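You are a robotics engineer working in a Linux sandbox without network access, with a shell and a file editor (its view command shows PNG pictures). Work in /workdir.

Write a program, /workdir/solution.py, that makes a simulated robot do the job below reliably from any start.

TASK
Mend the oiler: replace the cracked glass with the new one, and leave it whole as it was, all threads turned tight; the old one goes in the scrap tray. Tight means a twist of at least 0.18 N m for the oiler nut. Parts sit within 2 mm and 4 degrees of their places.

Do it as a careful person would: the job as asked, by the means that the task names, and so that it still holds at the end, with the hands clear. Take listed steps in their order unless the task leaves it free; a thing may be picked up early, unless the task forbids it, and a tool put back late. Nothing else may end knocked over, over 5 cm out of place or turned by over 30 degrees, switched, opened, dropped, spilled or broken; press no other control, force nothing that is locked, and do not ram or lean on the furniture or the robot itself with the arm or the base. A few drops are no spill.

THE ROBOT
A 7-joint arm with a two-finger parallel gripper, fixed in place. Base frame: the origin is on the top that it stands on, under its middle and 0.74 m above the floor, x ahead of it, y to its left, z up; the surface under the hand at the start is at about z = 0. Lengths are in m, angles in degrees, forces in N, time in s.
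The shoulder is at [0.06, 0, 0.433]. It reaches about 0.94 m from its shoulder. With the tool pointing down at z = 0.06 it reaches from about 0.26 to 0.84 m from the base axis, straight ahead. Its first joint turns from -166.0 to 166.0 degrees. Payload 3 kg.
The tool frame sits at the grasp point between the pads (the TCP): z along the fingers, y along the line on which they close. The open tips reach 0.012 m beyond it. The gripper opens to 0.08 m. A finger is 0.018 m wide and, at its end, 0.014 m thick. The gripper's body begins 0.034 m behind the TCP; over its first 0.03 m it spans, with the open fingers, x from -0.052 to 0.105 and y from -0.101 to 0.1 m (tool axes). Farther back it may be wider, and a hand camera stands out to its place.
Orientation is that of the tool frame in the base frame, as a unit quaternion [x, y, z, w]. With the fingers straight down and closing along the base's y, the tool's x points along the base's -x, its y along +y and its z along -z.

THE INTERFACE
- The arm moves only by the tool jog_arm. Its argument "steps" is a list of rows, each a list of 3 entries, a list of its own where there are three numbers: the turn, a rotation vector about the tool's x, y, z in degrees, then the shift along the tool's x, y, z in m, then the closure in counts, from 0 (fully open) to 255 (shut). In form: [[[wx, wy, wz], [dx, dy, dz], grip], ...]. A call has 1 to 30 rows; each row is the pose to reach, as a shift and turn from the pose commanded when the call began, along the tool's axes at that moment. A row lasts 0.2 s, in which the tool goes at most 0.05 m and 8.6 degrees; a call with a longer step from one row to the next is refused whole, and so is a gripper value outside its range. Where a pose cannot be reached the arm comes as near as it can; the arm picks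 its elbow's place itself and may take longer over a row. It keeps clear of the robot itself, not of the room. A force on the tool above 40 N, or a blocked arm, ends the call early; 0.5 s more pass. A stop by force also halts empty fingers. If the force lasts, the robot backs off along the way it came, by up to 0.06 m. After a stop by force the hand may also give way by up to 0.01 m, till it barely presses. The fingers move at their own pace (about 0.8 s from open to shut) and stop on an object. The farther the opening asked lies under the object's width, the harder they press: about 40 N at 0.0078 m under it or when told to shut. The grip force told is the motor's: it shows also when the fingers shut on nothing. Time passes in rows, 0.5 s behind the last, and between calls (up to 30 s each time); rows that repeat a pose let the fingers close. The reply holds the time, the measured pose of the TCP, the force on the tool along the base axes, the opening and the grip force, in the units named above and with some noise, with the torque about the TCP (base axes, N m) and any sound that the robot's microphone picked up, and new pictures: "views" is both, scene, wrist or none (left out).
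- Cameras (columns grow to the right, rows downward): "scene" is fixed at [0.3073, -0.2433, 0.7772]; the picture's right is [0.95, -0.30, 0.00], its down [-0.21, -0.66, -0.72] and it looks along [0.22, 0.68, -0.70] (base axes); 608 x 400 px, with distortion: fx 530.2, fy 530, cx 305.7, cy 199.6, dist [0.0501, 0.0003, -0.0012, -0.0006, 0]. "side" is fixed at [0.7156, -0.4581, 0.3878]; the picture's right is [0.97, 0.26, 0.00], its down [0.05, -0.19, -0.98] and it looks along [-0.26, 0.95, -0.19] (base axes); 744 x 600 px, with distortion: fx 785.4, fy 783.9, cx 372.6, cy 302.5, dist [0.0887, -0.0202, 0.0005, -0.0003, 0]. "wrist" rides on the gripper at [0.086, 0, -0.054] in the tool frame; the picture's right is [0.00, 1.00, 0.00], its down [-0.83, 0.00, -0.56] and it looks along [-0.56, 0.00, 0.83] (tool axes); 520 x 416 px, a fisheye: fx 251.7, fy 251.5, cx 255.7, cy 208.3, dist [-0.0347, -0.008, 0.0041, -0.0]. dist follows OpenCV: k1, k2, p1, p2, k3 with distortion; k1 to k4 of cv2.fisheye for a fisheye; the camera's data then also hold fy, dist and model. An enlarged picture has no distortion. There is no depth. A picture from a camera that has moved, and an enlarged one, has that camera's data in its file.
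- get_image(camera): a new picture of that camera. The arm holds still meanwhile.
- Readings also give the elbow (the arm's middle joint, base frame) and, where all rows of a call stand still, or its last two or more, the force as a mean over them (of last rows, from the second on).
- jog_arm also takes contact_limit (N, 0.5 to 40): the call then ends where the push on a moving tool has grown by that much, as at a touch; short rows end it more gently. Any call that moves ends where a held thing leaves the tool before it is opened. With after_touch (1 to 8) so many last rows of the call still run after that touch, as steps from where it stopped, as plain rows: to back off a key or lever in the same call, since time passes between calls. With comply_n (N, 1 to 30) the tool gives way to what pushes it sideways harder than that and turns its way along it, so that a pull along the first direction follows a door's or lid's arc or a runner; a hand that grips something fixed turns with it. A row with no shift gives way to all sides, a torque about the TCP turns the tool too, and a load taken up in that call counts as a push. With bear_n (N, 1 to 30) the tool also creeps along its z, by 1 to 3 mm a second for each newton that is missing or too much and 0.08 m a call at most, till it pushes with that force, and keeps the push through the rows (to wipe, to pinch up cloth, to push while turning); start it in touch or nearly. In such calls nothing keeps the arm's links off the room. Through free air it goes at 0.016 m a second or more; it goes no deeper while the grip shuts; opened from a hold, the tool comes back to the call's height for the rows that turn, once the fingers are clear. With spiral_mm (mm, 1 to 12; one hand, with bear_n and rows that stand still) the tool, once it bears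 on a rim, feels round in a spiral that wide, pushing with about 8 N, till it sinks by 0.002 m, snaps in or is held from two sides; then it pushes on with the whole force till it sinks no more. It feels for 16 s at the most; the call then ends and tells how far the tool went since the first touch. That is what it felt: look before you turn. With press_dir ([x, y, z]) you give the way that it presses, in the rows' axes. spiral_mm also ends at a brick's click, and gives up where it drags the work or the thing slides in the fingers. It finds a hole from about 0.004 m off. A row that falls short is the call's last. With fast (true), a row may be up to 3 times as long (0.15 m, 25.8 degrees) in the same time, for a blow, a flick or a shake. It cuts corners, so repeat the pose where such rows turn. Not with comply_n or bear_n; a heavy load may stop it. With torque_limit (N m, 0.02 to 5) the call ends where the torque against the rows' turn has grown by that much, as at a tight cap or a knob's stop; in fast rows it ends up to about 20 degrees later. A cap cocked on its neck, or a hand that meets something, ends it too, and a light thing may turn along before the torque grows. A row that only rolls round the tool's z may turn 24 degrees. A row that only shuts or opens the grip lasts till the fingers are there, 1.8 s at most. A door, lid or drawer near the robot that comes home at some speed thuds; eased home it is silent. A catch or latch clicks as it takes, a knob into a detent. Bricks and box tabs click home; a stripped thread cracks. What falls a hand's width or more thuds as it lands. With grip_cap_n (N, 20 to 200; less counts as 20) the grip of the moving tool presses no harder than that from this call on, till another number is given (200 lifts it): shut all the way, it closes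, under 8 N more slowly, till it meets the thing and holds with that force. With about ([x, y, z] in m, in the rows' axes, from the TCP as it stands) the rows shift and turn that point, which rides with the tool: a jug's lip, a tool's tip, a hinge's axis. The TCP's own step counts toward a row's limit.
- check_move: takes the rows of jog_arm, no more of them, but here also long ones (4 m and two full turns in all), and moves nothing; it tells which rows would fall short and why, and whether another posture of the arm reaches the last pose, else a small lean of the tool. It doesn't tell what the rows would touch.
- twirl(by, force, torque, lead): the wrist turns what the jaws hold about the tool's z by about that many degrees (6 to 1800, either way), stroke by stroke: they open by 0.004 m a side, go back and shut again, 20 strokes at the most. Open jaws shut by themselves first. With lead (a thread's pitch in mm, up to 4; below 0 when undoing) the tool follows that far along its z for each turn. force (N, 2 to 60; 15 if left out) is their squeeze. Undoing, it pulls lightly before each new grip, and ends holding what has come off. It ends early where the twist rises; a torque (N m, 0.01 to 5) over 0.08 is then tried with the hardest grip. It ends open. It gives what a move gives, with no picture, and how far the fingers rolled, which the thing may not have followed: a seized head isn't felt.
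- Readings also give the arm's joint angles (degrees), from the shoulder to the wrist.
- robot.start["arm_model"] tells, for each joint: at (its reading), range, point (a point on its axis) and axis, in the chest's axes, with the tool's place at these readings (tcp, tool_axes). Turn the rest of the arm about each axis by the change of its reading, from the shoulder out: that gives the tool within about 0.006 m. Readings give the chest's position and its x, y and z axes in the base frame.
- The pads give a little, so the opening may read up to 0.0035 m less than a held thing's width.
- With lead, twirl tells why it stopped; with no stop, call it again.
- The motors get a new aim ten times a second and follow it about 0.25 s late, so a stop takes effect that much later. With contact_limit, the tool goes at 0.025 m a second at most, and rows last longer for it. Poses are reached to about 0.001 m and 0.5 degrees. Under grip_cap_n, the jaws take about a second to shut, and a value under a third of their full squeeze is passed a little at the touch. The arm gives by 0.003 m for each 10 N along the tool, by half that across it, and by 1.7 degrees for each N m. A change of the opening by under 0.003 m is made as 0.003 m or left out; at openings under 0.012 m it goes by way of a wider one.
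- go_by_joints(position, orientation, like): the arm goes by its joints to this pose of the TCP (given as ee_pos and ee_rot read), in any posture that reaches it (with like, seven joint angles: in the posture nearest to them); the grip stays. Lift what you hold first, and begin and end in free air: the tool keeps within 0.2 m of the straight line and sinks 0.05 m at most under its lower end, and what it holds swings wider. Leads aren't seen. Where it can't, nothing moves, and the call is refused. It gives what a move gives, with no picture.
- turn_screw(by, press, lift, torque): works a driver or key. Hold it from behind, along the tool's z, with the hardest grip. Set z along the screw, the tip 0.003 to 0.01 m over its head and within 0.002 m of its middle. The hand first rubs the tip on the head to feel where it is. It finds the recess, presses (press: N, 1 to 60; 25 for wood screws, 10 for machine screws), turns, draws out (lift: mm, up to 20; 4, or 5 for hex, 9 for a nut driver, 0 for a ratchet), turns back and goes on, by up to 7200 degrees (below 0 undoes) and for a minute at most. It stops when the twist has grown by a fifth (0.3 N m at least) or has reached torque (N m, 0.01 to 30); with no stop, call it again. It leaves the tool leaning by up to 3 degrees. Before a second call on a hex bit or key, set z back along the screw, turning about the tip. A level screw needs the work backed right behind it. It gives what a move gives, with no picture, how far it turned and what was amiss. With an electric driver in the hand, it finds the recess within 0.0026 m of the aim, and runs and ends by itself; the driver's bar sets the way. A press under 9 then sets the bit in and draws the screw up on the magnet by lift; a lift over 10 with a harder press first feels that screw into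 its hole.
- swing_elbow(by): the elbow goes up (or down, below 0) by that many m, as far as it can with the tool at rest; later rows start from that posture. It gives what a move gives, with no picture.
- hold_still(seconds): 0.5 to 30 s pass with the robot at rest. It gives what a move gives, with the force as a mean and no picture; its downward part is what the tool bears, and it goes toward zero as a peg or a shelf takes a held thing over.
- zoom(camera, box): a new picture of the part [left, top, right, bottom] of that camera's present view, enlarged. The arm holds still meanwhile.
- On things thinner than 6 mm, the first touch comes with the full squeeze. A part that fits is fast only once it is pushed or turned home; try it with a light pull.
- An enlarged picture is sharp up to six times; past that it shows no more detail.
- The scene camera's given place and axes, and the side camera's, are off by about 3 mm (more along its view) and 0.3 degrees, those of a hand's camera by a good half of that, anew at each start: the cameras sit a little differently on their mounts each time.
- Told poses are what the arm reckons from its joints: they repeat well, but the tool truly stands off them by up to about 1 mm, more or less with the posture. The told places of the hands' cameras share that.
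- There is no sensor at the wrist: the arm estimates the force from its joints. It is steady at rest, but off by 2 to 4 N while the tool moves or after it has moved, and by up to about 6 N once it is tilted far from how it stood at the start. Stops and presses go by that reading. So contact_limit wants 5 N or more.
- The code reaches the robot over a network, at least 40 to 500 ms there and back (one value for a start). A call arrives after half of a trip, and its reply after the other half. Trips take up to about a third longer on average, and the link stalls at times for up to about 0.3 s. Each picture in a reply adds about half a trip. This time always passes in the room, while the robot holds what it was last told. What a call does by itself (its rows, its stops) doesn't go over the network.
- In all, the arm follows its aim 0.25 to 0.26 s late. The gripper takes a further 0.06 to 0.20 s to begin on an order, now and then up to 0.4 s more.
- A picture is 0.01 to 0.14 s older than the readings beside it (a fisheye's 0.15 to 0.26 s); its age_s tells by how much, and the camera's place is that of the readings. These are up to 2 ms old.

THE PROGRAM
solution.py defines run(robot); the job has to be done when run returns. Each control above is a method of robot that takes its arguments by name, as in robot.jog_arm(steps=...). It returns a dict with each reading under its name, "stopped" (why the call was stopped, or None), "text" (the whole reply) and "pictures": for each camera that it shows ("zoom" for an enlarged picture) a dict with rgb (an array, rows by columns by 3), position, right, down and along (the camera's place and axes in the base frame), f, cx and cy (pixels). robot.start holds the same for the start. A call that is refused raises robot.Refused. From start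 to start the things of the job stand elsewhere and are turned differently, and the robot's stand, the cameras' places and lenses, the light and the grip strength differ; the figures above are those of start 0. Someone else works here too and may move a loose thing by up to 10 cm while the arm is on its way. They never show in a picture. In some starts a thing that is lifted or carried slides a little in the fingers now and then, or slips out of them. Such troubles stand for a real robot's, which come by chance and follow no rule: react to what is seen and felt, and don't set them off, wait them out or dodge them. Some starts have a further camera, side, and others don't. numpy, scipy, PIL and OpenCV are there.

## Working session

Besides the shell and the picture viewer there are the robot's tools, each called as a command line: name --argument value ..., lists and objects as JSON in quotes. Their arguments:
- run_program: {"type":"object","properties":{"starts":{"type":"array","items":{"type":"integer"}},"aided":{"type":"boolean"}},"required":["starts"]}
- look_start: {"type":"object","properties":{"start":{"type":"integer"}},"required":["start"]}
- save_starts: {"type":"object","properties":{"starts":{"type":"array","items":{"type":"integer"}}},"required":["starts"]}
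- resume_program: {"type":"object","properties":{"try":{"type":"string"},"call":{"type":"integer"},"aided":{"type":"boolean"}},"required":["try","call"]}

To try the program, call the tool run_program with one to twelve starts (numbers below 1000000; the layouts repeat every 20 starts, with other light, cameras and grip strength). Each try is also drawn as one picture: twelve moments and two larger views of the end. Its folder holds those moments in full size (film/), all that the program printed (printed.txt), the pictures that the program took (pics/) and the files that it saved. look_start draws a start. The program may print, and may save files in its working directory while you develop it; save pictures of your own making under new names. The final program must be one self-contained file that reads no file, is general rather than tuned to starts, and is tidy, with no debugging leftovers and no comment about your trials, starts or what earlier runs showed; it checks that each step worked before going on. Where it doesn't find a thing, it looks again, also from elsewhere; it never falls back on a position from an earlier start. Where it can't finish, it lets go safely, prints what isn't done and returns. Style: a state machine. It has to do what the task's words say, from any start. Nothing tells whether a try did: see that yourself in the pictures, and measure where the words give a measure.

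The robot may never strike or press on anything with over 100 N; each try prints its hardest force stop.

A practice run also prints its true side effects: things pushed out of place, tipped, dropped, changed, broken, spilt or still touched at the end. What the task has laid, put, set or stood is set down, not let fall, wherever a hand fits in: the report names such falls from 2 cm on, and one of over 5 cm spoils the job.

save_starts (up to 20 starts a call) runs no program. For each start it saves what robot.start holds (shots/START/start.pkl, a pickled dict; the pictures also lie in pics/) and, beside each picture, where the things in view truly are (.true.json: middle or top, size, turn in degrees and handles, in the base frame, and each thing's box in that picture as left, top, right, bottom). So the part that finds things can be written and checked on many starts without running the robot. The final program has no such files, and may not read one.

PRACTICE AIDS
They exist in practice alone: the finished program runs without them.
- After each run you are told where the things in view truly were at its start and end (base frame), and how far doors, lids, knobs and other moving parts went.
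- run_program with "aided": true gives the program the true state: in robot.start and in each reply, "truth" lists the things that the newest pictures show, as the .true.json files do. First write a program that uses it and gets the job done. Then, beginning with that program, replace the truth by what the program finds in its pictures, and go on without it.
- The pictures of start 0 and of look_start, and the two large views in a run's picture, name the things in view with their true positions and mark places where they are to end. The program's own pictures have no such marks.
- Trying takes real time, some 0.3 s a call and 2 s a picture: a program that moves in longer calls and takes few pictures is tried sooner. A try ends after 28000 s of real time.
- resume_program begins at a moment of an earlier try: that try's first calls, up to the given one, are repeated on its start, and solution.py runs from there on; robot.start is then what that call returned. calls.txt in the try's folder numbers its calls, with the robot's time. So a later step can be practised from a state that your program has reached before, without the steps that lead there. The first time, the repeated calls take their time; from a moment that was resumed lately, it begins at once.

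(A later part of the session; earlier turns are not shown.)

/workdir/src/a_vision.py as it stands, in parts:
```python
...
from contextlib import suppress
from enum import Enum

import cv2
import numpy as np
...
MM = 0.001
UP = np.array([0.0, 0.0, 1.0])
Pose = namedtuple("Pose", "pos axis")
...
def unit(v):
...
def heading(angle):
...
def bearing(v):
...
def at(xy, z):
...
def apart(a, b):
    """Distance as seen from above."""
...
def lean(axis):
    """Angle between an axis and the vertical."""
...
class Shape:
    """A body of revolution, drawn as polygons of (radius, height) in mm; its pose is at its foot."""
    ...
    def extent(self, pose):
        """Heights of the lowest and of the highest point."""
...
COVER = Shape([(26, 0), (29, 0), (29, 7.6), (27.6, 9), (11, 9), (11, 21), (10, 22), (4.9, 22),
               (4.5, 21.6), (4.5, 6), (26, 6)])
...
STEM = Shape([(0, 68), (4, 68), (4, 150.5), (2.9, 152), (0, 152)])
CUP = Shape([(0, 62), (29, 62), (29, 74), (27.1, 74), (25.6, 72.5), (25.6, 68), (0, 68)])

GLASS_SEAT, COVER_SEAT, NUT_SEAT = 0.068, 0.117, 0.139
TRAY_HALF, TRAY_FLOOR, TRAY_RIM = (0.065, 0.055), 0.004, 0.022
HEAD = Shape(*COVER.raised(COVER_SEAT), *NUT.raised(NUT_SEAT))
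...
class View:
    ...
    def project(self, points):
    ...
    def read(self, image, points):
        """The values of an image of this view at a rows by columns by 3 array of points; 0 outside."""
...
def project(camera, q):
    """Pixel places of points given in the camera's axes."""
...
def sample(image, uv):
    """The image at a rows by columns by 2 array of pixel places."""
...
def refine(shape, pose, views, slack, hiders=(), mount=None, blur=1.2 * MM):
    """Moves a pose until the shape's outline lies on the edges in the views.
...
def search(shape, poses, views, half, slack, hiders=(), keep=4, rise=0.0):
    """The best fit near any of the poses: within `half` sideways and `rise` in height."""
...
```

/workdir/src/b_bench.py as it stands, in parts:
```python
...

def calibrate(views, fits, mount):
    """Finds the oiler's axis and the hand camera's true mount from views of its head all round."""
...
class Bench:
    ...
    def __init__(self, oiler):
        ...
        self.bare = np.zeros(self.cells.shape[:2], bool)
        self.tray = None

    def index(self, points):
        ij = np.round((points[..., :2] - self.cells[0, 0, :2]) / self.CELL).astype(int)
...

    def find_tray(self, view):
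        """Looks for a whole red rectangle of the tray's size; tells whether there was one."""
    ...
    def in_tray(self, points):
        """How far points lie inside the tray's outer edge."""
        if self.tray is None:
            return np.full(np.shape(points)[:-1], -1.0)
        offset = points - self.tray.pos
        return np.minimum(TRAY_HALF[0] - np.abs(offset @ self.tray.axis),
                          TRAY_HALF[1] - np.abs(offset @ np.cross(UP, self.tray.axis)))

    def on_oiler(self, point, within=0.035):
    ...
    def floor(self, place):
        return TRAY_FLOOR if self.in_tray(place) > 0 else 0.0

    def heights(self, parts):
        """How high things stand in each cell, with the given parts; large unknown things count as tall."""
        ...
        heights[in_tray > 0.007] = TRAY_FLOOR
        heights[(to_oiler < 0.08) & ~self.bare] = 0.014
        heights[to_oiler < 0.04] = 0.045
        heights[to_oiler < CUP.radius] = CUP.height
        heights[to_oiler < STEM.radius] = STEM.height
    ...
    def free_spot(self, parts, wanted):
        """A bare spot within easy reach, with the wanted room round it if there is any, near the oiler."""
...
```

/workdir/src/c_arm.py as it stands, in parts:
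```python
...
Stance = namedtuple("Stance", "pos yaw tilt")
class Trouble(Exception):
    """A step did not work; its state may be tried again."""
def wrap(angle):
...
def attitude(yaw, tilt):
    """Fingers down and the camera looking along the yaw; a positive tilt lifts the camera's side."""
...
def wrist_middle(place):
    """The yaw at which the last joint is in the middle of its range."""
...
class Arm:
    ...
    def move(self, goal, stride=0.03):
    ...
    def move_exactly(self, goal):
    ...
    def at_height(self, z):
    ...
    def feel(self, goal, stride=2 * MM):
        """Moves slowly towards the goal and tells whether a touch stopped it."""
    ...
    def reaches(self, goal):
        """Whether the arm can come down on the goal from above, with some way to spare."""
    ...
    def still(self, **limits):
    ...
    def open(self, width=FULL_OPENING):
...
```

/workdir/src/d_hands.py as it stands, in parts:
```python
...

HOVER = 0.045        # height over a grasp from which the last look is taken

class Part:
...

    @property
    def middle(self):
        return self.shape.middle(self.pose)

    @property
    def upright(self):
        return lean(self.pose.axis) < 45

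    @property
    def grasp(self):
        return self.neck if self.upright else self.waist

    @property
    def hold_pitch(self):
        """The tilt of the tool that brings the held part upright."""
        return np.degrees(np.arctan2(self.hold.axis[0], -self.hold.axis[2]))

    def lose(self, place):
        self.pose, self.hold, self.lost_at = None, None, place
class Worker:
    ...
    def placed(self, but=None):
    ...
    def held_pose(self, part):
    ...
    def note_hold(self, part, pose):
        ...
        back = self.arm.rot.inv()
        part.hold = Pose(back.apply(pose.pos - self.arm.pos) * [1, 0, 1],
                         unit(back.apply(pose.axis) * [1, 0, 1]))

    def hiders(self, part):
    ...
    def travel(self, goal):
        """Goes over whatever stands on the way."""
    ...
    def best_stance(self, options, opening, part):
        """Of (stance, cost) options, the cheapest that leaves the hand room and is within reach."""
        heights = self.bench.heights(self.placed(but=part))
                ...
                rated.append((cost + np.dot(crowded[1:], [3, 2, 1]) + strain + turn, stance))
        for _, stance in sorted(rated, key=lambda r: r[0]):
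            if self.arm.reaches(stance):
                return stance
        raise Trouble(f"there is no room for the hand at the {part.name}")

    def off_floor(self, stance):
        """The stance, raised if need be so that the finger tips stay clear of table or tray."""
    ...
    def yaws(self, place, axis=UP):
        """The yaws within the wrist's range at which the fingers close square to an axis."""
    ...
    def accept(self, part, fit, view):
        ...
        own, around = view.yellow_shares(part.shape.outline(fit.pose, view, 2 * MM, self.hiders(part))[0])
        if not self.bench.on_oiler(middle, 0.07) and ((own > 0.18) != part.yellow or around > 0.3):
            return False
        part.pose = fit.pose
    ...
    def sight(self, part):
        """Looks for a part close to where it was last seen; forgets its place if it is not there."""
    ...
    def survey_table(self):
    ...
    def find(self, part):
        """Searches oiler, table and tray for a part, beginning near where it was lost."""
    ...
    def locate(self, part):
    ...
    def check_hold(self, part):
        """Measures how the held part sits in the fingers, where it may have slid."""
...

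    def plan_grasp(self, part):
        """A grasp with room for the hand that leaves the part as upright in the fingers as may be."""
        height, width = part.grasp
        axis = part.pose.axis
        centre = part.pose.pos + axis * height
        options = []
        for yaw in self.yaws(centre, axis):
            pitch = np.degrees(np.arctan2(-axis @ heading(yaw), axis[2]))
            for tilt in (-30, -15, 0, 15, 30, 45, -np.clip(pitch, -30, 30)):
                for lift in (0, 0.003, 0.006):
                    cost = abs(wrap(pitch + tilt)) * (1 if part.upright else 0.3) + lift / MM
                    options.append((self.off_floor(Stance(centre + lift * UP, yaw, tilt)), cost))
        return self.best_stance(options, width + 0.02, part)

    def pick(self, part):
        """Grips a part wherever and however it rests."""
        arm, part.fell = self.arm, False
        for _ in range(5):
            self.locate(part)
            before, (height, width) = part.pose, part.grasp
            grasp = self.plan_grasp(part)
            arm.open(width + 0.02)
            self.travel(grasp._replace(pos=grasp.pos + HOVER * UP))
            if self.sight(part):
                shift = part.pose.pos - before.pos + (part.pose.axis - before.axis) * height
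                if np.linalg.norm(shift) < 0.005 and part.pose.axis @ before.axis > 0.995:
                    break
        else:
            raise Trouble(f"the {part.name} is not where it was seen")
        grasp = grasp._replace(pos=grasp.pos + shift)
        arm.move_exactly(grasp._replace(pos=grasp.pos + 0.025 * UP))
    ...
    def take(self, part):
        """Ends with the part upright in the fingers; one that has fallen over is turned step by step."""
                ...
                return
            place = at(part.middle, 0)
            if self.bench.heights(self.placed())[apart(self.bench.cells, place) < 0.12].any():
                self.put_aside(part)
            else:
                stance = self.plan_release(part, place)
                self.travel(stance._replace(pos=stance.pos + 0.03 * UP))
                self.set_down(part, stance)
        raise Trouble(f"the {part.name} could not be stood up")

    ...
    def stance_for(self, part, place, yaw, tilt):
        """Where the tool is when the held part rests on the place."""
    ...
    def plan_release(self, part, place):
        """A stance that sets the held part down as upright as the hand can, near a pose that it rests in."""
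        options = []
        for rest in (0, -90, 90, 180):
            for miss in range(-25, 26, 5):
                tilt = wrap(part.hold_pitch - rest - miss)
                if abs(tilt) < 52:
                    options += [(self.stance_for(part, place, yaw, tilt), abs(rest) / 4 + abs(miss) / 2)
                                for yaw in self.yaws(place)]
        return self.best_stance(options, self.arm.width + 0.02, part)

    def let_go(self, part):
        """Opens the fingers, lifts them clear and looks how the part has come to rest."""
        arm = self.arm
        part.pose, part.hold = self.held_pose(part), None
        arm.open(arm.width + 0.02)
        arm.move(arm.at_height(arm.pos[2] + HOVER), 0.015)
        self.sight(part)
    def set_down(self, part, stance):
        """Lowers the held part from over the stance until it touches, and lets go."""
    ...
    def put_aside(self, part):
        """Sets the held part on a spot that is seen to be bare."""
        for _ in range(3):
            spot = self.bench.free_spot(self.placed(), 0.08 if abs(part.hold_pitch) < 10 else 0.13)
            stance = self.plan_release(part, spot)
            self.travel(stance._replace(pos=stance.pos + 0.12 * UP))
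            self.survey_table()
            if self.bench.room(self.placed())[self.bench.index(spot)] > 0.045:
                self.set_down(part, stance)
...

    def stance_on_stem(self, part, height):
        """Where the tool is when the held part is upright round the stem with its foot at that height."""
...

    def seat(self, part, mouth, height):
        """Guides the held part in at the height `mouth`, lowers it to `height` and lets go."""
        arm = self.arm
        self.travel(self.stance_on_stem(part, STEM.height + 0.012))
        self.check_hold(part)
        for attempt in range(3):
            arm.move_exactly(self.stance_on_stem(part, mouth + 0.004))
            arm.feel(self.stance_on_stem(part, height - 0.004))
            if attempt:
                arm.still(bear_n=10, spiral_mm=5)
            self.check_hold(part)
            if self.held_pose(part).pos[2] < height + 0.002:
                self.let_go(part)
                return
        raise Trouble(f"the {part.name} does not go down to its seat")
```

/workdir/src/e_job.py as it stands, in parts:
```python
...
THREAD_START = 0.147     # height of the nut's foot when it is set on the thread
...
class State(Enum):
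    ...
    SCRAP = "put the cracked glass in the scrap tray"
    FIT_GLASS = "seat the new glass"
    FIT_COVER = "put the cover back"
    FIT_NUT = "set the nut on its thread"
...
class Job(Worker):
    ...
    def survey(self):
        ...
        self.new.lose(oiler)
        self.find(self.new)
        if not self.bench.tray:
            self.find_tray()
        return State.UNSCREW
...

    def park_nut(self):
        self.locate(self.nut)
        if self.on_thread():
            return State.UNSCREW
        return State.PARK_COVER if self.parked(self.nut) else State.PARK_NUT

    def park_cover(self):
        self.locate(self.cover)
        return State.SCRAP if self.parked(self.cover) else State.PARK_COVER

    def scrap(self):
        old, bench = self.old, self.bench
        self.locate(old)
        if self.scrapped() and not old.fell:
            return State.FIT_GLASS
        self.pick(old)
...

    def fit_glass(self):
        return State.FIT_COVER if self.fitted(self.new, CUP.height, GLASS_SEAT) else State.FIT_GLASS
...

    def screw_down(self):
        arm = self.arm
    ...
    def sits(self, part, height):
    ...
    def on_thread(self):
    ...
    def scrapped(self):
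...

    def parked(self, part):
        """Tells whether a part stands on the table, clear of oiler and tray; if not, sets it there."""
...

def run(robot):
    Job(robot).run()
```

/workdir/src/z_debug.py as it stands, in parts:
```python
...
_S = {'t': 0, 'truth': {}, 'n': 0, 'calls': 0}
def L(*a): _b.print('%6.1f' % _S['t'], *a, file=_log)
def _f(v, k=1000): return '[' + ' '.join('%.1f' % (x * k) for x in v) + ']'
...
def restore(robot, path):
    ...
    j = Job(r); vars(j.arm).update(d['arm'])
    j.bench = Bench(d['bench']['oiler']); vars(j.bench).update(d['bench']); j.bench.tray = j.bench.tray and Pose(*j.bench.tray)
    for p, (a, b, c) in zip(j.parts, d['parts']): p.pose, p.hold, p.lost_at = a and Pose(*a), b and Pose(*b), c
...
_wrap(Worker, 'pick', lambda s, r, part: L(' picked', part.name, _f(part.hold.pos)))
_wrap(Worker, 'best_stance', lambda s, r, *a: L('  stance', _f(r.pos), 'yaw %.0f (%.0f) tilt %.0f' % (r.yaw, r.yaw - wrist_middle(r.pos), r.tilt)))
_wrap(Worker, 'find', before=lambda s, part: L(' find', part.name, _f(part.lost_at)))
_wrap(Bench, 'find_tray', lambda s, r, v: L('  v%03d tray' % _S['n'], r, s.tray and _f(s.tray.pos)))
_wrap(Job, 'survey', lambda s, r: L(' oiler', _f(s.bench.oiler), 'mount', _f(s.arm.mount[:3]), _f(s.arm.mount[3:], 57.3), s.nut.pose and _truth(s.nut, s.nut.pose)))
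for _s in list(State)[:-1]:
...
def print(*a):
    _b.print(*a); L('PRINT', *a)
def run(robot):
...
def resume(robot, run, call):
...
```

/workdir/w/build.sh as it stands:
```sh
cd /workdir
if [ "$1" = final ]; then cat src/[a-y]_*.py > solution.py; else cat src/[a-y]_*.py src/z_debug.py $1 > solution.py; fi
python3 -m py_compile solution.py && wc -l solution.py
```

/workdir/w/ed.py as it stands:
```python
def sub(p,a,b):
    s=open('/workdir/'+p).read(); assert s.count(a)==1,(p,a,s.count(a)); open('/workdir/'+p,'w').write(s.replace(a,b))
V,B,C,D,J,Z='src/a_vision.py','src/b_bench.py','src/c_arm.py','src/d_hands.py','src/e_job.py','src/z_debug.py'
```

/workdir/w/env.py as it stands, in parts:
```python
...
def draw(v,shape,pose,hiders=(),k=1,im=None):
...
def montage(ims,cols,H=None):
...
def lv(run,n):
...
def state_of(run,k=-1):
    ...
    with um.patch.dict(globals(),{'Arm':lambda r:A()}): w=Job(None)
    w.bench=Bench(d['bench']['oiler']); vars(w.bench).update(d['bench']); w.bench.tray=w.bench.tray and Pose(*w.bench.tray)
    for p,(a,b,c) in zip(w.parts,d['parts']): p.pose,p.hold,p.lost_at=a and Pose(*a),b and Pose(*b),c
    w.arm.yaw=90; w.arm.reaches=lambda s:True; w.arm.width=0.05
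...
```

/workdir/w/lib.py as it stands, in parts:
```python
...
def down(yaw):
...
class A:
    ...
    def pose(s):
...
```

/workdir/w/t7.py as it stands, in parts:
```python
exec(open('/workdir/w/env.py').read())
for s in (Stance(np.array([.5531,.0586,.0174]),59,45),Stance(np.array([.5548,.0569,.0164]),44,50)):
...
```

```bash
cd /workdir && python3 - <<'E'
exec(open('w/ed.py').read())
sub(V,'''TRAY_HALF, TRAY_FLOOR''','''BASE = {0.010: (0.075, 0.027), 0.016: (0.068, 0.008), 0.031: (0.038, 0.018), 0.045: (0.014, 0.036)}
PLATE_TOP = min(BASE)     # the oiler's base is made of boxes: their heights, with their half sizes
TRAY_HALF, TRAY_FLOOR''')
sub(B,'''def calibrate(''','''def inside(points, box, half):
    """How far points lie inside a level rectangle with that pose and those half sizes."""
    offset = points - box.pos
    return np.minimum(half[0] - np.abs(offset @ box.axis), half[1] - np.abs(offset @ np.cross(UP, box.axis)))


def calibrate(''')
sub(B,'''        self.tray = None

''','''        self.base, self.tray = Pose(oiler, heading(0)), None

''')
sub(B,'''    def find_tray(self, view):''','''    def find_base(self):
        """Takes the long way of the oiler's base from where the table round it is covered."""
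        covered = ~self.bare & (np.abs(apart(self.cells, self.oiler) - 0.06) < 0.012)
        x, y, _ = (self.cells[covered] - self.oiler).T
        self.base = Pose(self.oiler, heading(bearing([np.sum(x * x - y * y), np.sum(2 * x * y)]) / 2))

    def find_tray(self, view):''')
sub(B,'''        if self.tray is None:
            return np.full(np.shape(points)[:-1], -1.0)
        offset = points - self.tray.pos
        return np.minimum(TRAY_HALF[0] - np.abs(offset @ self.tray.axis),
                          TRAY_HALF[1] - np.abs(offset @ np.cross(UP, self.tray.axis)))
''','''        return inside(points, self.tray, TRAY_HALF) if self.tray else np.full(np.shape(points)[:-1], -1.0)
''')
sub(B,'''        return TRAY_FLOOR if self.in_tray(place) > 0 else 0.0
''','''        if inside(place, self.base, BASE[PLATE_TOP]) > 0:
            return PLATE_TOP
        return TRAY_FLOOR if self.in_tray(place) > 0 else 0.0
''')
sub(B,'''        heights[(to_oiler < 0.08) & ~self.bare] = 0.014
        heights[to_oiler < 0.04] = 0.045
''','''        for top, half in BASE.items():
            heights[inside(self.cells, self.base, half) > 0] = top
''')
sub(J,'''        self.find(self.new)
''','''        self.find(self.new)
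        self.bench.find_base()
''')
sub(D,'''    @property
    def upright(self):
        return lean(self.pose.axis) < 45

    @property
    def grasp(self):
        return self.neck if self.upright else self.waist

    @property
    def hold_pitch(self):
        """The tilt of the tool that brings the held part upright."""
        return np.degrees(np.arctan2(self.hold.axis[0], -self.hold.axis[2]))
''','''    @property
    def upright(self):
        return lean(self.pose.axis) < 45

    @property
    def hold_pitch(self):
        """The tilt of the tool that brings the held part upright; one held end to end counts as lying."""
        x, y, z = self.hold.axis
        return 90.0 if y else np.degrees(np.arctan2(x, -z))

    def grasps(self):
        """Places to grip it, with the width there and a line square to the closing: across, else end to end."""
        pos, axis = self.pose
        height, width = self.neck if self.upright else self.waist
        yield pos + axis * height, width, axis
        if abs(axis[2]) < 0.2:
            yield self.middle + (self.shape.radius - 0.004) * UP, self.shape.height, np.cross(UP, axis)
''')
sub(D,'''        part.hold = Pose(back.apply(pose.pos - self.arm.pos) * [1, 0, 1],
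                         unit(back.apply(pose.axis) * [1, 0, 1]))
''','''        middle, axis = back.apply(part.shape.middle(pose) - self.arm.pos), back.apply(pose.axis)
        axis = unit(axis * ([1, 0, 1] if abs(axis[1]) < 0.7 else [0, 1, 0]))
        part.hold = Pose(middle * [1, 0, 1] - axis * part.shape.height / 2, axis)
''')
sub(D,'''the cheapest that leaves the hand room and is within reach."""''','''the cheapest that leaves the hand room and is within reach, if any."""''')
sub(D,'''        for _, stance in sorted(rated, key=lambda r: r[0]):
            if self.arm.reaches(stance):
                return stance
        raise Trouble(f"there is no room for the hand at the {part.name}")
''','''        return next((s for _, s in sorted(rated, key=lambda r: r[0]) if self.arm.reaches(s)), None)
''')
sub(D,'''        if not self.bench.on_oiler(middle, 0.07) and ((own > 0.18) != part.yellow or around > 0.3):
''','''        if not (self.bench.on_oiler(middle, 0.07) or (own > around + 0.18 if part.yellow else own < 0.2)):
''')
s=open(D).read()
a=s.index('    def plan_grasp('); b=s.index('        else:\n            raise Trouble(f"the {part.name} is not where')
s=s[:a]+'''    def plan_grasp(self, part):
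        """A stance and a width that grip the part as upright in the fingers as the room round it allows."""
        axis = part.pose.axis
        for centre, width, line in part.grasps():
            options = []
            for yaw in self.yaws(centre, line):
                matching = np.degrees(np.arcsin(np.clip(axis @ heading(yaw), -0.5, 0.5)))
                for tilt in (0, matching, -15, 15, -30, 30, 45):
                    askew = lean(attitude(yaw, tilt).inv().apply(-axis)) * (1 if part.upright else 0.3)
                    options += [(self.off_floor(Stance(centre + lift * UP, yaw, tilt)), askew + lift / MM)
                                for lift in (0, 0.003, 0.006)]
            stance = self.best_stance(options, width + PLAY, part)
            if stance:
                return stance, width
        part.lose(part.middle)
        raise Trouble(f"there is no room for the hand at the {part.name}")

    def pick(self, part):
        """Grips a part wherever and however it rests."""
        arm, part.fell = self.arm, False
        for _ in range(5):
            self.locate(part)
            (pos, axis), (grasp, width) = part.pose, self.plan_grasp(part)
            arm.open(width + PLAY)
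            self.travel(grasp._replace(pos=grasp.pos + HOVER * UP))
            if self.sight(part):
                shift = part.pose.pos - pos + (part.pose.axis - axis) * ((grasp.pos - pos) @ axis)
                if np.linalg.norm(shift) < 0.005 and part.pose.axis @ axis > 0.995:
                    break
'''+s[b:]
open(D,'w').write(s)
sub(D,'''HOVER = 0.045 ''','''PLAY = 0.02          # by how much the fingers open wider than a part
HOVER = 0.045 ''')
sub(D,'''            place = at(part.middle, 0)
            if self.bench.heights(self.placed())[apart(self.bench.cells, place) < 0.12].any():
                self.put_aside(part)
            else:
                stance = self.plan_release(part, place)
                self.travel(stance._replace(pos=stance.pos + 0.03 * UP))
                self.set_down(part, stance)
''','''            self.put_aside(part)
''')
sub(D,'''        """A stance that sets the held part down as upright as the hand can, near a pose that it rests in."""
        options = []
        for rest in (0, -90, 90, 180):
            for miss in range(-25, 26, 5):
                tilt = wrap(part.hold_pitch - rest - miss)
                if abs(tilt) < 52:
                    options += [(self.stance_for(part, place, yaw, tilt), abs(rest) / 4 + abs(miss) / 2)
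                                for yaw in self.yaws(place)]
        return self.best_stance(options, self.arm.width + 0.02, part)
''','''        """A stance that sets the held part down as upright as the hand can, near a pose that it rests in.

        One that has to be gripped anew is laid so that the hand need not lean towards the oiler for that.
        """
        options, to_oiler = [], unit(self.bench.oiler - place)
        for rest, miss, yaw in product((0, -90, 90, 180), range(-25, 26, 5), self.yaws(place)):
            tilt = wrap(part.hold_pitch - rest - miss)
            if abs(tilt) < 52:
                facing = abs((heading(yaw) if not part.hold.axis[1] else heading(yaw + 90)) @ to_oiler)
                cost = abs(rest) / 4 + abs(miss) / 2 + 4 * bool(rest) * facing
                options.append((self.stance_for(part, place, yaw, tilt), cost))
        stance = self.best_stance(options, self.arm.width + PLAY, part)
        if not stance:
            raise Trouble(f"there is no room to set the {part.name} down")
        return stance
''')
sub(D,'''        arm.open(arm.width + 0.02)
        arm.move(arm.at_height(arm.pos[2] + HOVER), 0.015)''','''        arm.open(arm.width + PLAY)
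        arm.move(arm.at_height(arm.pos[2] + HOVER), 0.015)''')
sub(D,'''        """Sets the held part on a spot that is seen to be bare."""
        for _ in range(3):
            spot = self.bench.free_spot(self.placed(), 0.08 if abs(part.hold_pitch) < 10 else 0.13)
            stance = self.plan_release(part, spot)
            self.travel(stance._replace(pos=stance.pos + 0.12 * UP))
            self.survey_table()
''','''        """Sets the held part on a spot that is seen to be bare, with more room round it if it is being turned."""
        for _ in range(3):
            spot = self.bench.free_spot(self.placed(), 0.08 if abs(part.hold_pitch) < 10 else 0.16)
            stance = self.plan_release(part, spot)
            if apart(spot, self.arm.pos) < 0.04 and self.arm.pos[2] < 0.06:
                self.travel(stance._replace(pos=stance.pos + 0.03 * UP))
            else:
                self.travel(stance._replace(pos=stance.pos + 0.12 * UP))
                self.survey_table()
''')
sub(V,'from enum import Enum\n','from enum import Enum\nfrom itertools import product\n')
s=open(J).read().replace('arm.width + 0.02)','arm.width + PLAY)'); open(J,'w').write(s)
sub(Z,"lambda s, r, *a: L('  stance', _f(r.pos), 'yaw %.0f (%.0f) tilt %.0f' % (r.yaw, r.yaw - wrist_middle(r.pos), r.tilt)))","lambda s, r, *a: L('  stance', r and _f(r.pos) + ' yaw %.0f (%.0f) tilt %.0f open %.0f' % (r.yaw, r.yaw - wrist_middle(r.pos), r.tilt, a[1] * 1e3)))")
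sub(Z,"j.bench.tray = j.bench.tray and Pose(*j.bench.tray)","j.bench.tray = j.bench.tray and Pose(*j.bench.tray); j.bench.base = Pose(*j.bench.base)\n    if 'base' not in d['bench']: j.bench.find_base()")
sub(Z,"L(' oiler', _f(s.bench.oiler),","L(' oiler', _f(s.bench.oiler), 'base %.0f' % bearing(s.bench.base.axis),")
sub(Z,'''    _b.print(*a); L('PRINT', *a)''','''    L('PRINT', *a); _S['tr'] = _S.get('tr', 0) + 1
    if not a[0].startswith('Trying'): _b.print(a[0][:50], _S['tr'] - 1, 'troubles')''')
sub('w/env.py',"w.bench.tray=w.bench.tray and Pose(*w.bench.tray)\n","w.bench.tray=w.bench.tray and Pose(*w.bench.tray); w.bench.base=Pose(*w.bench.base)\n    if 'base' not in d['bench']: w.bench.find_base()\n")
E
python3 - <<'E'
exec(open('/workdir/w/env.py').read())
print([ (r[-2:], round(bearing(state_of(r,2).bench.base.axis))) for r in sorted(os.listdir('runs')) if r[:3] in('040','041') and len(r)>8])
for s,n in ((60,'nut'),(61,'nut'),(68,'new')):
    w=state_of(f'041_start{s}'); w.bench.base=state_of(f'041_start{s}',2).bench.base; t=time.time()
    try: print(s,w.plan_grasp(getattr(w,n)),time.time()-t)
    except Trouble as e: print(s,e)
E
```

```text
[('46', 48), ('47', 44), ('48', 45), ('49', 44), ('50', 48), ('51', -90), ('52', 90), ('53', 0), ('54', 1), ('55', 1), ('56', 2), ('57', 1), ('60', 2), ('61', 44), ('62', 1), ('63', 1), ('64', 1), ('65', 45), ('66', 47), ('67', 43), ('68', 45), ('69', 45)]
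60 there is no room for the hand at the nut
61 (Stance(pos=array([0.34, 0.43, 0.02]), yaw=np.int64(180), tilt=45), 0.028) 0.1836087703704834
68 (Stance(pos=array([0.29, 0.35, 0.05]), yaw=np.float64(29.647147493057982), tilt=-30), np.float64(0.055)) 0.18149471282958984
```

```bash
cd /workdir && python3 - <<'E'
exec(open('w/ed.py').read())
sub(D,"(0, matching, -15, 15, -30, 30, 45):","(0, matching, -15, 15, -30, 30, 45, -90):")
sub(D,'''        part.lose(part.middle)
        raise Trouble(f"there is no room for the hand at the {part.name}")

''','''        return None, None

''')
sub(D,'''            arm.open(width + PLAY)
            self.travel(grasp''','''            if not grasp:
                part.lose(part.middle)
                raise Trouble(f"there is no room for the hand at the {part.name}")
            arm.open(width + PLAY)
            self.travel(grasp''')
s=open(D).read()
a=s.index('    def stance_on_stem(')
s=s[:a]+'''    def seat(self, part, mouth, height):
        """Guides the held part over the stem and in at the height `mouth`, lowers it to `height` and lets go.

        A part that the hand cannot bring upright goes on upside down.
        """
        def over_stem(z, yaw):
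            tilt = part.hold_pitch if abs(part.hold_pitch) < 100 else wrap(part.hold_pitch + 180)
            return self.stance_for(part, at(self.bench.oiler, z), yaw, tilt)

        arm = self.arm
        options = [(over_stem(STEM.height + 0.012, yaw), 0) for yaw in self.yaws(self.bench.oiler)]
        stance = self.best_stance(options, arm.width, part)
        if not stance:
            raise Trouble(f"the {part.name} cannot be brought over the stem")
        self.travel(stance)
        self.check_hold(part)
        for attempt in range(3):
            arm.move_exactly(over_stem(mouth + 0.004, stance.yaw))
            arm.feel(over_stem(height - 0.004, stance.yaw))
            if attempt:
                arm.still(bear_n=10, spiral_mm=5, press_dir=arm.rot.inv().apply(-UP).tolist())
            self.check_hold(part)
            if part.shape.extent(self.held_pose(part))[0] < height + 0.002:
                self.let_go(part)
                return
        raise Trouble(f"the {part.name} does not go down to its seat")
'''
open(D,'w').write(s)
sub(J,'''    FIT_GLASS = "seat the new glass"
''','''    GATHER = "lay all loose parts clear of the oiler"
    FIT_GLASS = "seat the new glass"
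''')
s=open(J).read()
a=s.index('    def park_nut('); b=s.index('    def scrap(')
s=s[:a]+'''    def park_nut(self):
        self.locate(self.nut)
        if self.on_thread():
            return State.UNSCREW
        return State.PARK_COVER if self.parked(self.nut) else State.PARK_NUT

    def park_cover(self):
        return State.SCRAP if self.parked(self.cover) else State.PARK_COVER

'''+s[b:]
a=s.index('    def fit_glass('); b=s.index('    def screw_down(')
s=s[:a]+'''    def gather(self):
        """With nothing on the stem, the hand has room for what has fallen close by the oiler."""
        done = self.parked(self.new) and all(self.parked(part, 0.1) for part in (self.cover, self.nut))
        return State.FIT_GLASS if done else State.GATHER

    def fit_glass(self):
        if self.fitted(self.new, GLASS_SEAT):
            return State.FIT_COVER
        self.take(self.new)
        self.seat(self.new, CUP.height, GLASS_SEAT)
        return State.FIT_GLASS

    def fit_cover(self):
        """An overturned cover first goes on as it is; up there it can be gripped from the side and turned."""
        cover = self.cover
        if self.fitted(cover, COVER_SEAT):
            return State.FIT_NUT
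        if self.hemmed_in(cover):
            return State.GATHER
        (self.take if cover.upright else self.pick)(cover)
        self.seat(cover, STEM.height, COVER_SEAT if abs(cover.hold_pitch) < 100 else COVER_SEAT_OVERTURNED)
        return State.FIT_COVER

    def fit_nut(self):
        self.locate(self.nut)
        if self.on_thread():
            return State.SCREW_DOWN
        if self.hemmed_in(self.nut):
            return State.PARK_COVER
        self.take(self.nut)
        self.seat(self.nut, STEM.height, THREAD_START)
        return State.FIT_NUT

'''+s[b:]
a=s.index('    def parked('); b=s.index('def run(robot)')
s=s[:a]+'''    def parked(self, part, away=0.0):
        """Tells whether a part rests off the oiler, that far from it and outside the tray; if not, sets it so."""
        bench = self.bench
        self.locate(part)
        if not part.hold:
            middle = part.middle
            if not bench.on_oiler(middle) and apart(middle, bench.oiler) > away and bench.in_tray(middle) < 0:
                return True
            self.pick(part)
        self.put_aside(part)
        return False

    def fitted(self, part, height):
        self.locate(part)
        return self.sits(part, height) and not part.fell

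    def hemmed_in(self, part):
        return apart(part.middle, self.bench.oiler) < 0.1 and not self.plan_grasp(part)[0]


'''+s[b:]
s=s.replace('''        if self.scrapped() and not old.fell:
            return State.FIT_GLASS''','''        if self.scrapped() and not old.fell:
            return State.GATHER''')
open(J,'w').write(s)
sub(V,'''GLASS_SEAT, COVER_SEAT, NUT_SEAT = 0.068, 0.117, 0.139
''','''GLASS_SEAT, COVER_SEAT, COVER_SEAT_OVERTURNED, NUT_SEAT = 0.068, 0.117, 0.110, 0.139
''')
E
grep "STATE" runs/040_start55/log.txt | tr '\n' ' '
cat > w/x1.py <<'E'

def run(robot):
    j = resume(robot, '040_start55', CALL)
    c = j.cover
    # practice only: overturn the seated cover and lay it aside
    c.neck = c.waist
    opts = [(Stance(c.pose.pos + 0.004 * UP, y, -90), 0) for y in j.yaws(c.pose.pos)]
    plan0 = j.plan_grasp
    j.plan_grasp = lambda p: (j.best_stance(opts, 0.078, c), 0.058)
    j.pick(c); j.plan_grasp = plan0; c.neck = (0.022, 0.022)
    a = j.arm
    a.move(a.at_height(0.21), 0.012)
    s = j.best_stance([(Stance(a.pos, y, 90), 0) for y in j.yaws(a.pos)], 0.058, c)
    a.move(s); j.check_hold(c)
    for z in (0.156, 0.106):
        (a.move_exactly if z > 0.15 else a.feel)(j.stance_for(c, at(j.bench.oiler, z), s.yaw, wrap(c.hold_pitch + 180)))
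    j.check_hold(c); j.let_go(c)
    j.locate(c); j.pick(c); j.put_aside(c)
    j.run(State.FIT_COVER)
E
```

```text
   0.0 STATE FIND_OILER #0 cpu 0    3.6 STATE SURVEY #7 cpu 2   34.6 STATE UNSCREW #33 cpu 11  127.5 STATE UNSCREW #42 cpu 12  205.3 STATE UNSCREW #51 cpu 13  240.5 STATE PARK_NUT #60 cpu 13  257.6 STATE PARK_NUT #72 cpu 15  257.6 STATE PARK_COVER #72 cpu 15  290.9 STATE PARK_COVER #96 cpu 18  290.9 STATE SCRAP #96 cpu 18  328.5 STATE SCRAP #122 cpu 20  328.5 STATE FIT_GLASS #122 cpu 20  365.0 STATE FIT_GLASS #149 cpu 24  365.0 STATE FIT_COVER #149 cpu 24  405.6 STATE FIT_COVER #176 cpu 28  405.6 STATE FIT_NUT #176 cpu 28  439.7 STATE FIT_NUT #203 cpu 31  439.7 STATE SCREW_DOWN #203 cpu 31  516.0 STATE SCREW_DOWN #212 cpu 32  594.2 STATE SCREW_DOWN #221 cpu 33  620.5 STATE TIGHTEN #230 cpu 34 11 24 4 11 17 7 22 15 7 3 12 7 3 -4 5 14 5 27 31 32  654.1 STATE INSPECT #266 cpu 34 
```

```bash
cd /workdir && sed -i 's/CALL/176/' w/x1.py && sh w/build.sh w/x1.py
```

```text
1517 solution.py
```

resume_program --try "040_start55" --call 176 --aided true

```text
start 55: the program ran to its end; ended at 966 s after 293 calls; force stops 0; side effects: none; picture: runs/042_start55/film.png
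truly, at the start (base frame, m): glass middle [0.522, 0.289, 0.028], turned -117.0 degrees; oiler cover middle [0.55, 0.178, 0.128], turned 0.0 degrees; oiler nut middle [0.55, 0.178, 0.147], turned 0.0 degrees; cracked glass middle [0.55, 0.178, 0.096], turned 0.0 degrees; scrap tray top [0.303, 0.225, 0.004], turned -21.0 degrees; scrap tray middle [0.303, 0.225, 0.011], turned -21.0 degrees
truly, at the end (base frame, m): glass middle [0.55, 0.178, 0.096], turned -118.0 degrees; oiler cover middle [0.55, 0.178, 0.128], turned 29.0 degrees; oiler nut middle [0.55, 0.178, 0.147], turned -157.0 degrees; cracked glass middle [0.313, 0.217, 0.032], turned 57.0 degrees; scrap tray top [0.303, 0.225, 0.004], turned -21.0 degrees; scrap tray middle [0.303, 0.225, 0.011], turned -21.0 degrees
The oiler is mended, its nut took 0.26 N m, and th 2 troubles
```

```bash
cd /workdir && sh w/ll.sh 042_start55 56 | cut -c1-140; python3 - <<'E'
exec(open('/workdir/w/env.py').read())
run='042_start55'; ims=[]
for l in open(f'runs/{run}/log.txt'):
    m=re.search(r'v(\d+) (settle|hold) cover',l)
    if m: ims.append(raw(lv(run,int(m.group(1)))[0]))
montage(ims[:12],6,230)
E
```

```text
   0.0   stance [550.7 178.9 120.9] yaw 140 (75) tilt -90 open 78
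 414.4   v001 settle cover score 0.56 ev 47 [550.1 178.8 117.3] lean 0.1 ERR [0.1 0.8 0.3] tt 0
 420.8    #11 {'cl': 6} [549.7 179.7 121.6] w 78.2 F [2.0, 1.1, -0.6] g 0.1 tz 0.43  
 422.6    #12 {'grip': 30} [549.4 179.4 121.5] w 57.1 F [1.7, 0.7, -0.3] g 28.2 tz 0.39  
 422.6  picked cover [4.2 0.0 -0.9]
 424.8   stance [549.4 179.7 210.1] yaw 141 (76) tilt 90 open 58
 431.5   v002 hold cover [2.4 0.0 -0.2] pitch -88.0 at [549.6 180.2 212.7] score 0.52 ERR [0.3 0.5 -2.3] tt 179
 440.4    #20 {'cl': 6} [551.1 177.4 127.8] w 57.1 F [2.1, -4.0, 0.8] g 28.5 tz 0.51  TOUCH 26
 441.5   v003 hold cover [1.2 0.0 0.2] pitch -87.3 at [551.2 177.3 129.0] score 0.54 ERR [1.1 -0.6 -3.0] tt 180
 445.9   v004 settle cover score 0.56 ev 29 [550.7 177.8 130.5] lean 180.0 
 445.9    check would fall short: row 9, 10 (row 9: the arm would meet the robot's body; short by 0.0 m and 63.0 degrees; anot
 445.9    check would fall short: row 9, 10 (row 9: the arm would meet the robot's body; short by 0.0 m and 53.0 degrees; anot
 445.9    check would fall short: row 9, 10 (row 9: joint 2, 6 at its end (1 is at the shoulder); short by 0.0 m and 69.0 degr
 445.9    check would fall short: row 9, 10 (row 9: joint 2, 5 at its end (1 is at the shoulder); short by 0.001 m and 32.0 de
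 445.9    check would fall short: row 9, 10 (row 9: joint 2, 5 at its end (1 is at the shoulder); short by 0.002 m and 20.0 de
 445.9    check would fall short: row 9, 10 (row 9: joint 2, 5 at its end (1 is at the shoulder); short by 0.001 m and 6.0 deg
 445.9   stance [550.7 177.8 126.5] yaw 65 (1) tilt -90 open 78
 458.2   v005 settle cover score 0.76 ev 139 [550.6 178.5 132.0] lean 180.0 
 462.8    #41 {'cl': 6} [550.8 178.4 127.8] w 77.2 F [3.0, -2.8, 0.3] g 0.0 tz 0.52  
 464.6    #42 {'grip': 30} [550.7 178.5 127.8] w 57.1 F [3.2, -2.6, 0.4] g 28.8 tz 0.52  
 464.6  picked cover [-4.2 0.0 -0.0]
 464.6   stance [675.9 2.1 29.0] yaw 35 (-10) tilt -0 open 77
 477.5    #50 {'cl': 6} [676.2 2.1 28.5] w 57.1 F [2.1, 0.2, -0.8] g 28.7 tz 0.05  TOUCH 13
 481.2   v007 settle cover score 0.27 ev -86 [652.9 -8.2 29.1] lean 90.2 ERR [16.9 19.1 18.1] tt 180
 481.2 STATE FIT_COVER #54 cpu 7
 481.2  find cover [670.6 -1.9 28.5]
 490.7   v009 settle cover score 0.54 ev 44 [645.9 -21.5 21.9] lean 176.7 ERR [0.7 0.0 -0.0] tt 180
 490.7   stance [645.9 -21.3 18.0] yaw 45 (2) tilt 45 open 78
 502.5   v010 settle cover score 0.49 ev 18 [645.9 -20.4 22.0] lean 175.5 ERR [0.9 -0.2 0.0] tt 180
 502.5   stance [645.9 -20.7 18.0] yaw -1 (-44) tilt 45 open 78
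 510.3   v011 settle cover score 0.42 ev -13 [646.2 -20.8 22.2] lean 180.0 ERR [1.2 0.2 0.2] tt 180
 510.3  find cover [645.9 -21.2 11.0]
 519.2   v013 settle cover score 0.55 ev 47 [646.0 -21.6 21.9] lean 176.6 ERR [0.7 -0.1 -0.0] tt 180
 519.2   stance [645.9 -21.4 18.0] yaw 43 (0) tilt 45 open 78
 530.8   v014 settle cover score 0.51 ev 28 [645.8 -20.4 22.0] lean 176.0 ERR [0.8 -0.2 0.0] tt 180
 530.8   stance [645.8 -20.7 18.0] yaw -2 (-45) tilt 45 open 78
 538.5   v015 settle cover score 0.46 ev 3 [646.1 -20.5 22.0] lean 175.6 ERR [0.3 0.6 0.1] tt 180
 538.5   stance [645.8 -20.5 18.0] yaw 163 (120) tilt 45 open 78
 550.3   v016 settle cover score 0.48 ev 16 [645.7 -20.9 22.2] lean 175.0 ERR [1.4 -0.6 0.2] tt 180
 550.3 PRINT Trying to put the cover back: the cover is not where it was seen.
 554.6 STATE FIT_COVER #101 cpu 25
 554.6   stance [646.0 -21.2 18.2] yaw -2 (-45) tilt 45 open 78
 563.1   v017 settle cover score 0.37 ev -36 [645.7 -20.7 21.8] lean 180.0 ERR [0.7 0.3 -0.2] tt 180
 563.1  find cover [646.4 -21.6 11.2]
 571.9   v019 settle cover score 0.45 ev -2 [646.4 -21.7 22.0] lean 180.0 ERR [1.4 -0.7 -0.0] tt 180
 586.1   v021 settle cover score 0.53 ev 36 [645.5 -20.6 21.9] lean 176.2 ERR [0.9 -0.3 -0.0] tt 180
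 586.1   stance [645.7 -20.8 18.0] yaw -2 (-45) tilt 45 open 78
 598.7   v022 settle cover score 0.49 ev 19 [645.9 -20.9 22.0] lean 175.7 ERR [0.2 -0.3 -0.0] tt 180
 605.4    #129 {'cl': 6} [646.8 -20.4 18.2] w 79.9 F [0.9, 0.3, 0.3] g 0.0 tz -0.04  
 607.7    #130 {'grip': 30} [646.8 -20.3 18.1] w 57.8 F [0.7, 0.3, 0.5] g 25.8 tz -0.04  
 607.7  picked cover [3.3 0.0 -2.1]
 607.7   stance [551.5 178.1 182.2] yaw -2 (-67) tilt 41 open 58
 616.3   v023 hold cover [2.7 0.0 -1.9] pitch -138.5 at [550.3 178.1 185.5] score 0.47 ERR [0.4 0.1 -0.5] tt 176
 625.3    #140 {'cl': 6} [551.7 177.7 128.2] w 57.8 F [2.4, 1.6, -1.6] g 26.2 tz 0.14  TOUCH 26
 626.4   v024 hold cover [4.5 0.0 -3.6] pitch -137.4 at [550.8 177.7 133.9] score 0.57 ERR [0.9 0.7 1.9] tt 180
 630.9   v025 settle cover score 0.57 ev 51 [550.7 177.7 127.2] lean 176.9 ERR [1.2 1.0 -4.8] tt 180
```

View /workdir/w/v.png

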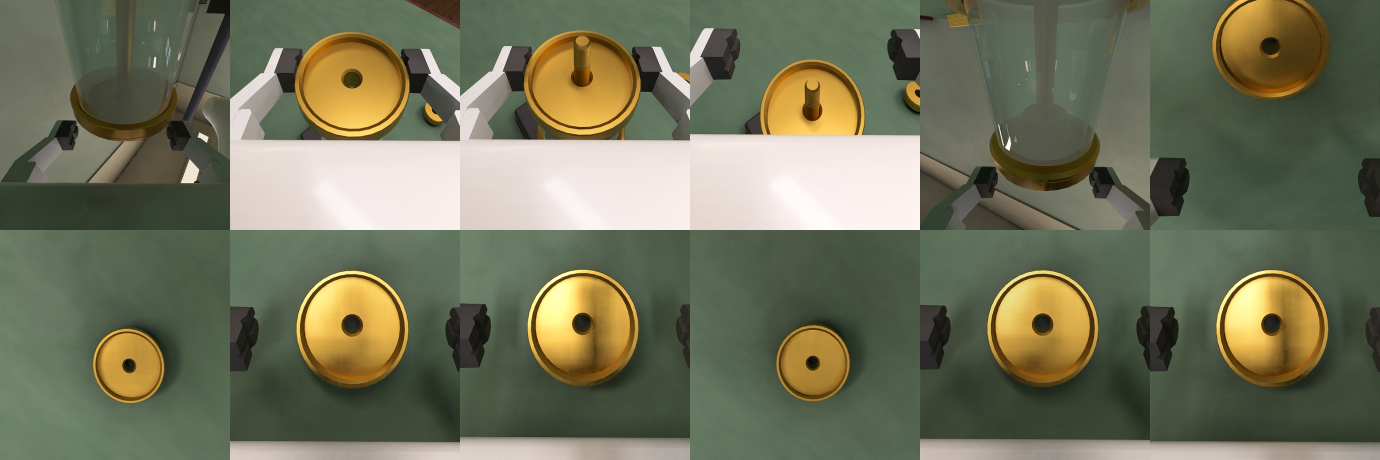

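```bash
cd /workdir && sh w/ll.sh 042_start55 200 | sed -n '57,76p' | cut -c1-130; cat > w/t8.py <<'E'
exec(open('/workdir/w/env.py').read())
run='042_start55'
OUT=Shape([(26,0),(29,0),(29,7.6),(26,7.6)])
rs=np.arange(3,30.5,0.1); hs=np.arange(-1,9,0.1); acc=np.zeros((len(hs),len(rs))); ims=[]
for n in (9,10,11,14,16,17,22):
    v,T=lv(run,n)
    c=np.array(T['oiler cover']['centre']); 
    # centre from the outer rim and the hole only
    RIM=Shape([(28.9,0),(29,0),(29,0.01)]); RIM.rings=np.array([[29,0.3],[4.9,6.0]])*MM; RIM.clear=True
    p=refine(RIM,Pose(at(c,0.022),-UP),[v],(0.003,1e-5,0.01)).pose
    t=np.linspace(0,2*np.pi,90,endpoint=False); e=np.stack([np.cos(t),np.sin(t),0*t],1)
    tone=cv2.GaussianBlur(v.tone,(0,0),0.5)
    for i,h in enumerate(hs):
        P=p.pos-h*MM*UP+rs[:,None,None]*MM*e
        a=sample(tone,v.project(P+e*1e-4)); b=sample(tone,v.project(P-e*1e-4))
        acc[i]+=np.sqrt(np.linalg.norm(a-b,axis=-1)).mean(1)
    if n in (10,16):
        im=draw(v,COVER,p,k=2); u=(v.project(p.pos)*2).astype(int); ims.append(im[max(0,u[1]-330):u[1]+330,max(0,u[0]-330):u[0]+330])
pk=(acc==ndimage.maximum_filter(acc,(9,5)))&(acc>np.percentile(acc,85))
for i,j in sorted(zip(*np.nonzero(pk)),key=lambda ij:-acc[ij])[:14]: print('r %.1f h %.1f %.2f'%(rs[j],hs[i],acc[i,j]),end='; ')
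hm=cv2.applyColorMap((255*(acc-acc.min())/np.ptp(acc)).astype(np.uint8),cv2.COLORMAP_INFERNO)
ims=[cv2.resize(im,(500,500)) for im in ims]; hm=cv2.resize(hm,(1000,360),interpolation=cv2.INTER_NEAREST)
cv2.imwrite('w/v.png',np.vstack([np.hstack(ims),hm]))
E
python3 w/t8.py
```

```text
 630.9 STATE FIT_COVER #146 cpu 41
 630.9   stance [550.9 177.8 123.2] yaw 162 (97) tilt -90 open 78
 630.9   stance [550.9 177.8 123.2] yaw 162 (97) tilt -90 open 78
 643.4   v026 settle cover score 0.80 ev 164 [550.3 177.7 132.2] lean 180.0 ERR [0.3 0.7 0.2] tt 180
 643.4   stance [550.3 177.7 128.2] yaw 147 (82) tilt -90 open 78
 650.3   v027 settle cover score 0.82 ev 163 [550.3 177.7 131.9] lean 180.0 ERR [0.3 0.7 -0.1] tt 180
 656.0    #164 {'cl': 6} [551.0 177.3 127.8] w 77.5 F [2.7, 0.4, -1.8] g 0.0 tz 0.34  
 658.4    #165 {'grip': 30} [550.8 177.3 127.9] w 57.4 F [2.5, 0.4, -1.5] g 26.2 tz 0.27  
 658.4  picked cover [-4.0 0.0 0.6]
 658.4   stance [549.8 178.5 168.0] yaw 147 (82) tilt 90 open 57
 668.2   v028 hold cover [-0.9 0.0 0.4] pitch 92.6 at [550.1 178.8 167.7] score 0.48 ERR [0.5 0.5 0.7] tt 2
 676.5    #175 {'cl': 6} [550.3 179.0 118.2] w 57.4 F [2.6, -4.3, 1.5] g 25.7 tz 0.46  TOUCH 22
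 677.6   v029 hold cover [-0.7 0.0 0.5] pitch 92.7 at [550.7 178.7 117.5] score 0.59 ERR [0.8 0.8 0.5] tt 0
 681.9   v030 settle cover score 0.85 ev 141 [550.6 178.7 117.1] lean 0.0 ERR [0.6 0.6 0.1] tt 0
 681.9 STATE FIT_COVER #181 cpu 47
 681.9 STATE FIT_NUT #181 cpu 47
 681.9   stance [526.1 41.3 14.6] yaw 102 (52) tilt 0 open 48
 693.2   v031 settle nut score 0.83 ev 100 [525.9 41.2 0.1] lean 0.0 ERR [0.9 0.2 0.1] tt 0
 699.1    #192 {'cl': 6} [525.1 41.1 15.0] w 49.5 F [1.9, 0.0, 0.2] g 0.0 tz 0.13  
 701.4    #193 {'grip': 30} [525.0 41.0 14.8] w 26.7 F [1.9, -0.1, 0.2] g 26.1 tz 0.13  
r 5.8 h 7.1 10.61; r 27.0 h 0.5 10.19; r 28.9 h 0.7 9.50; r 25.7 h 7.2 9.28; r 25.4 h 2.3 7.07; r 4.6 h 8.3 7.00; r 29.4 h 8.1 6.16; r 27.6 h 8.9 6.16; 
```

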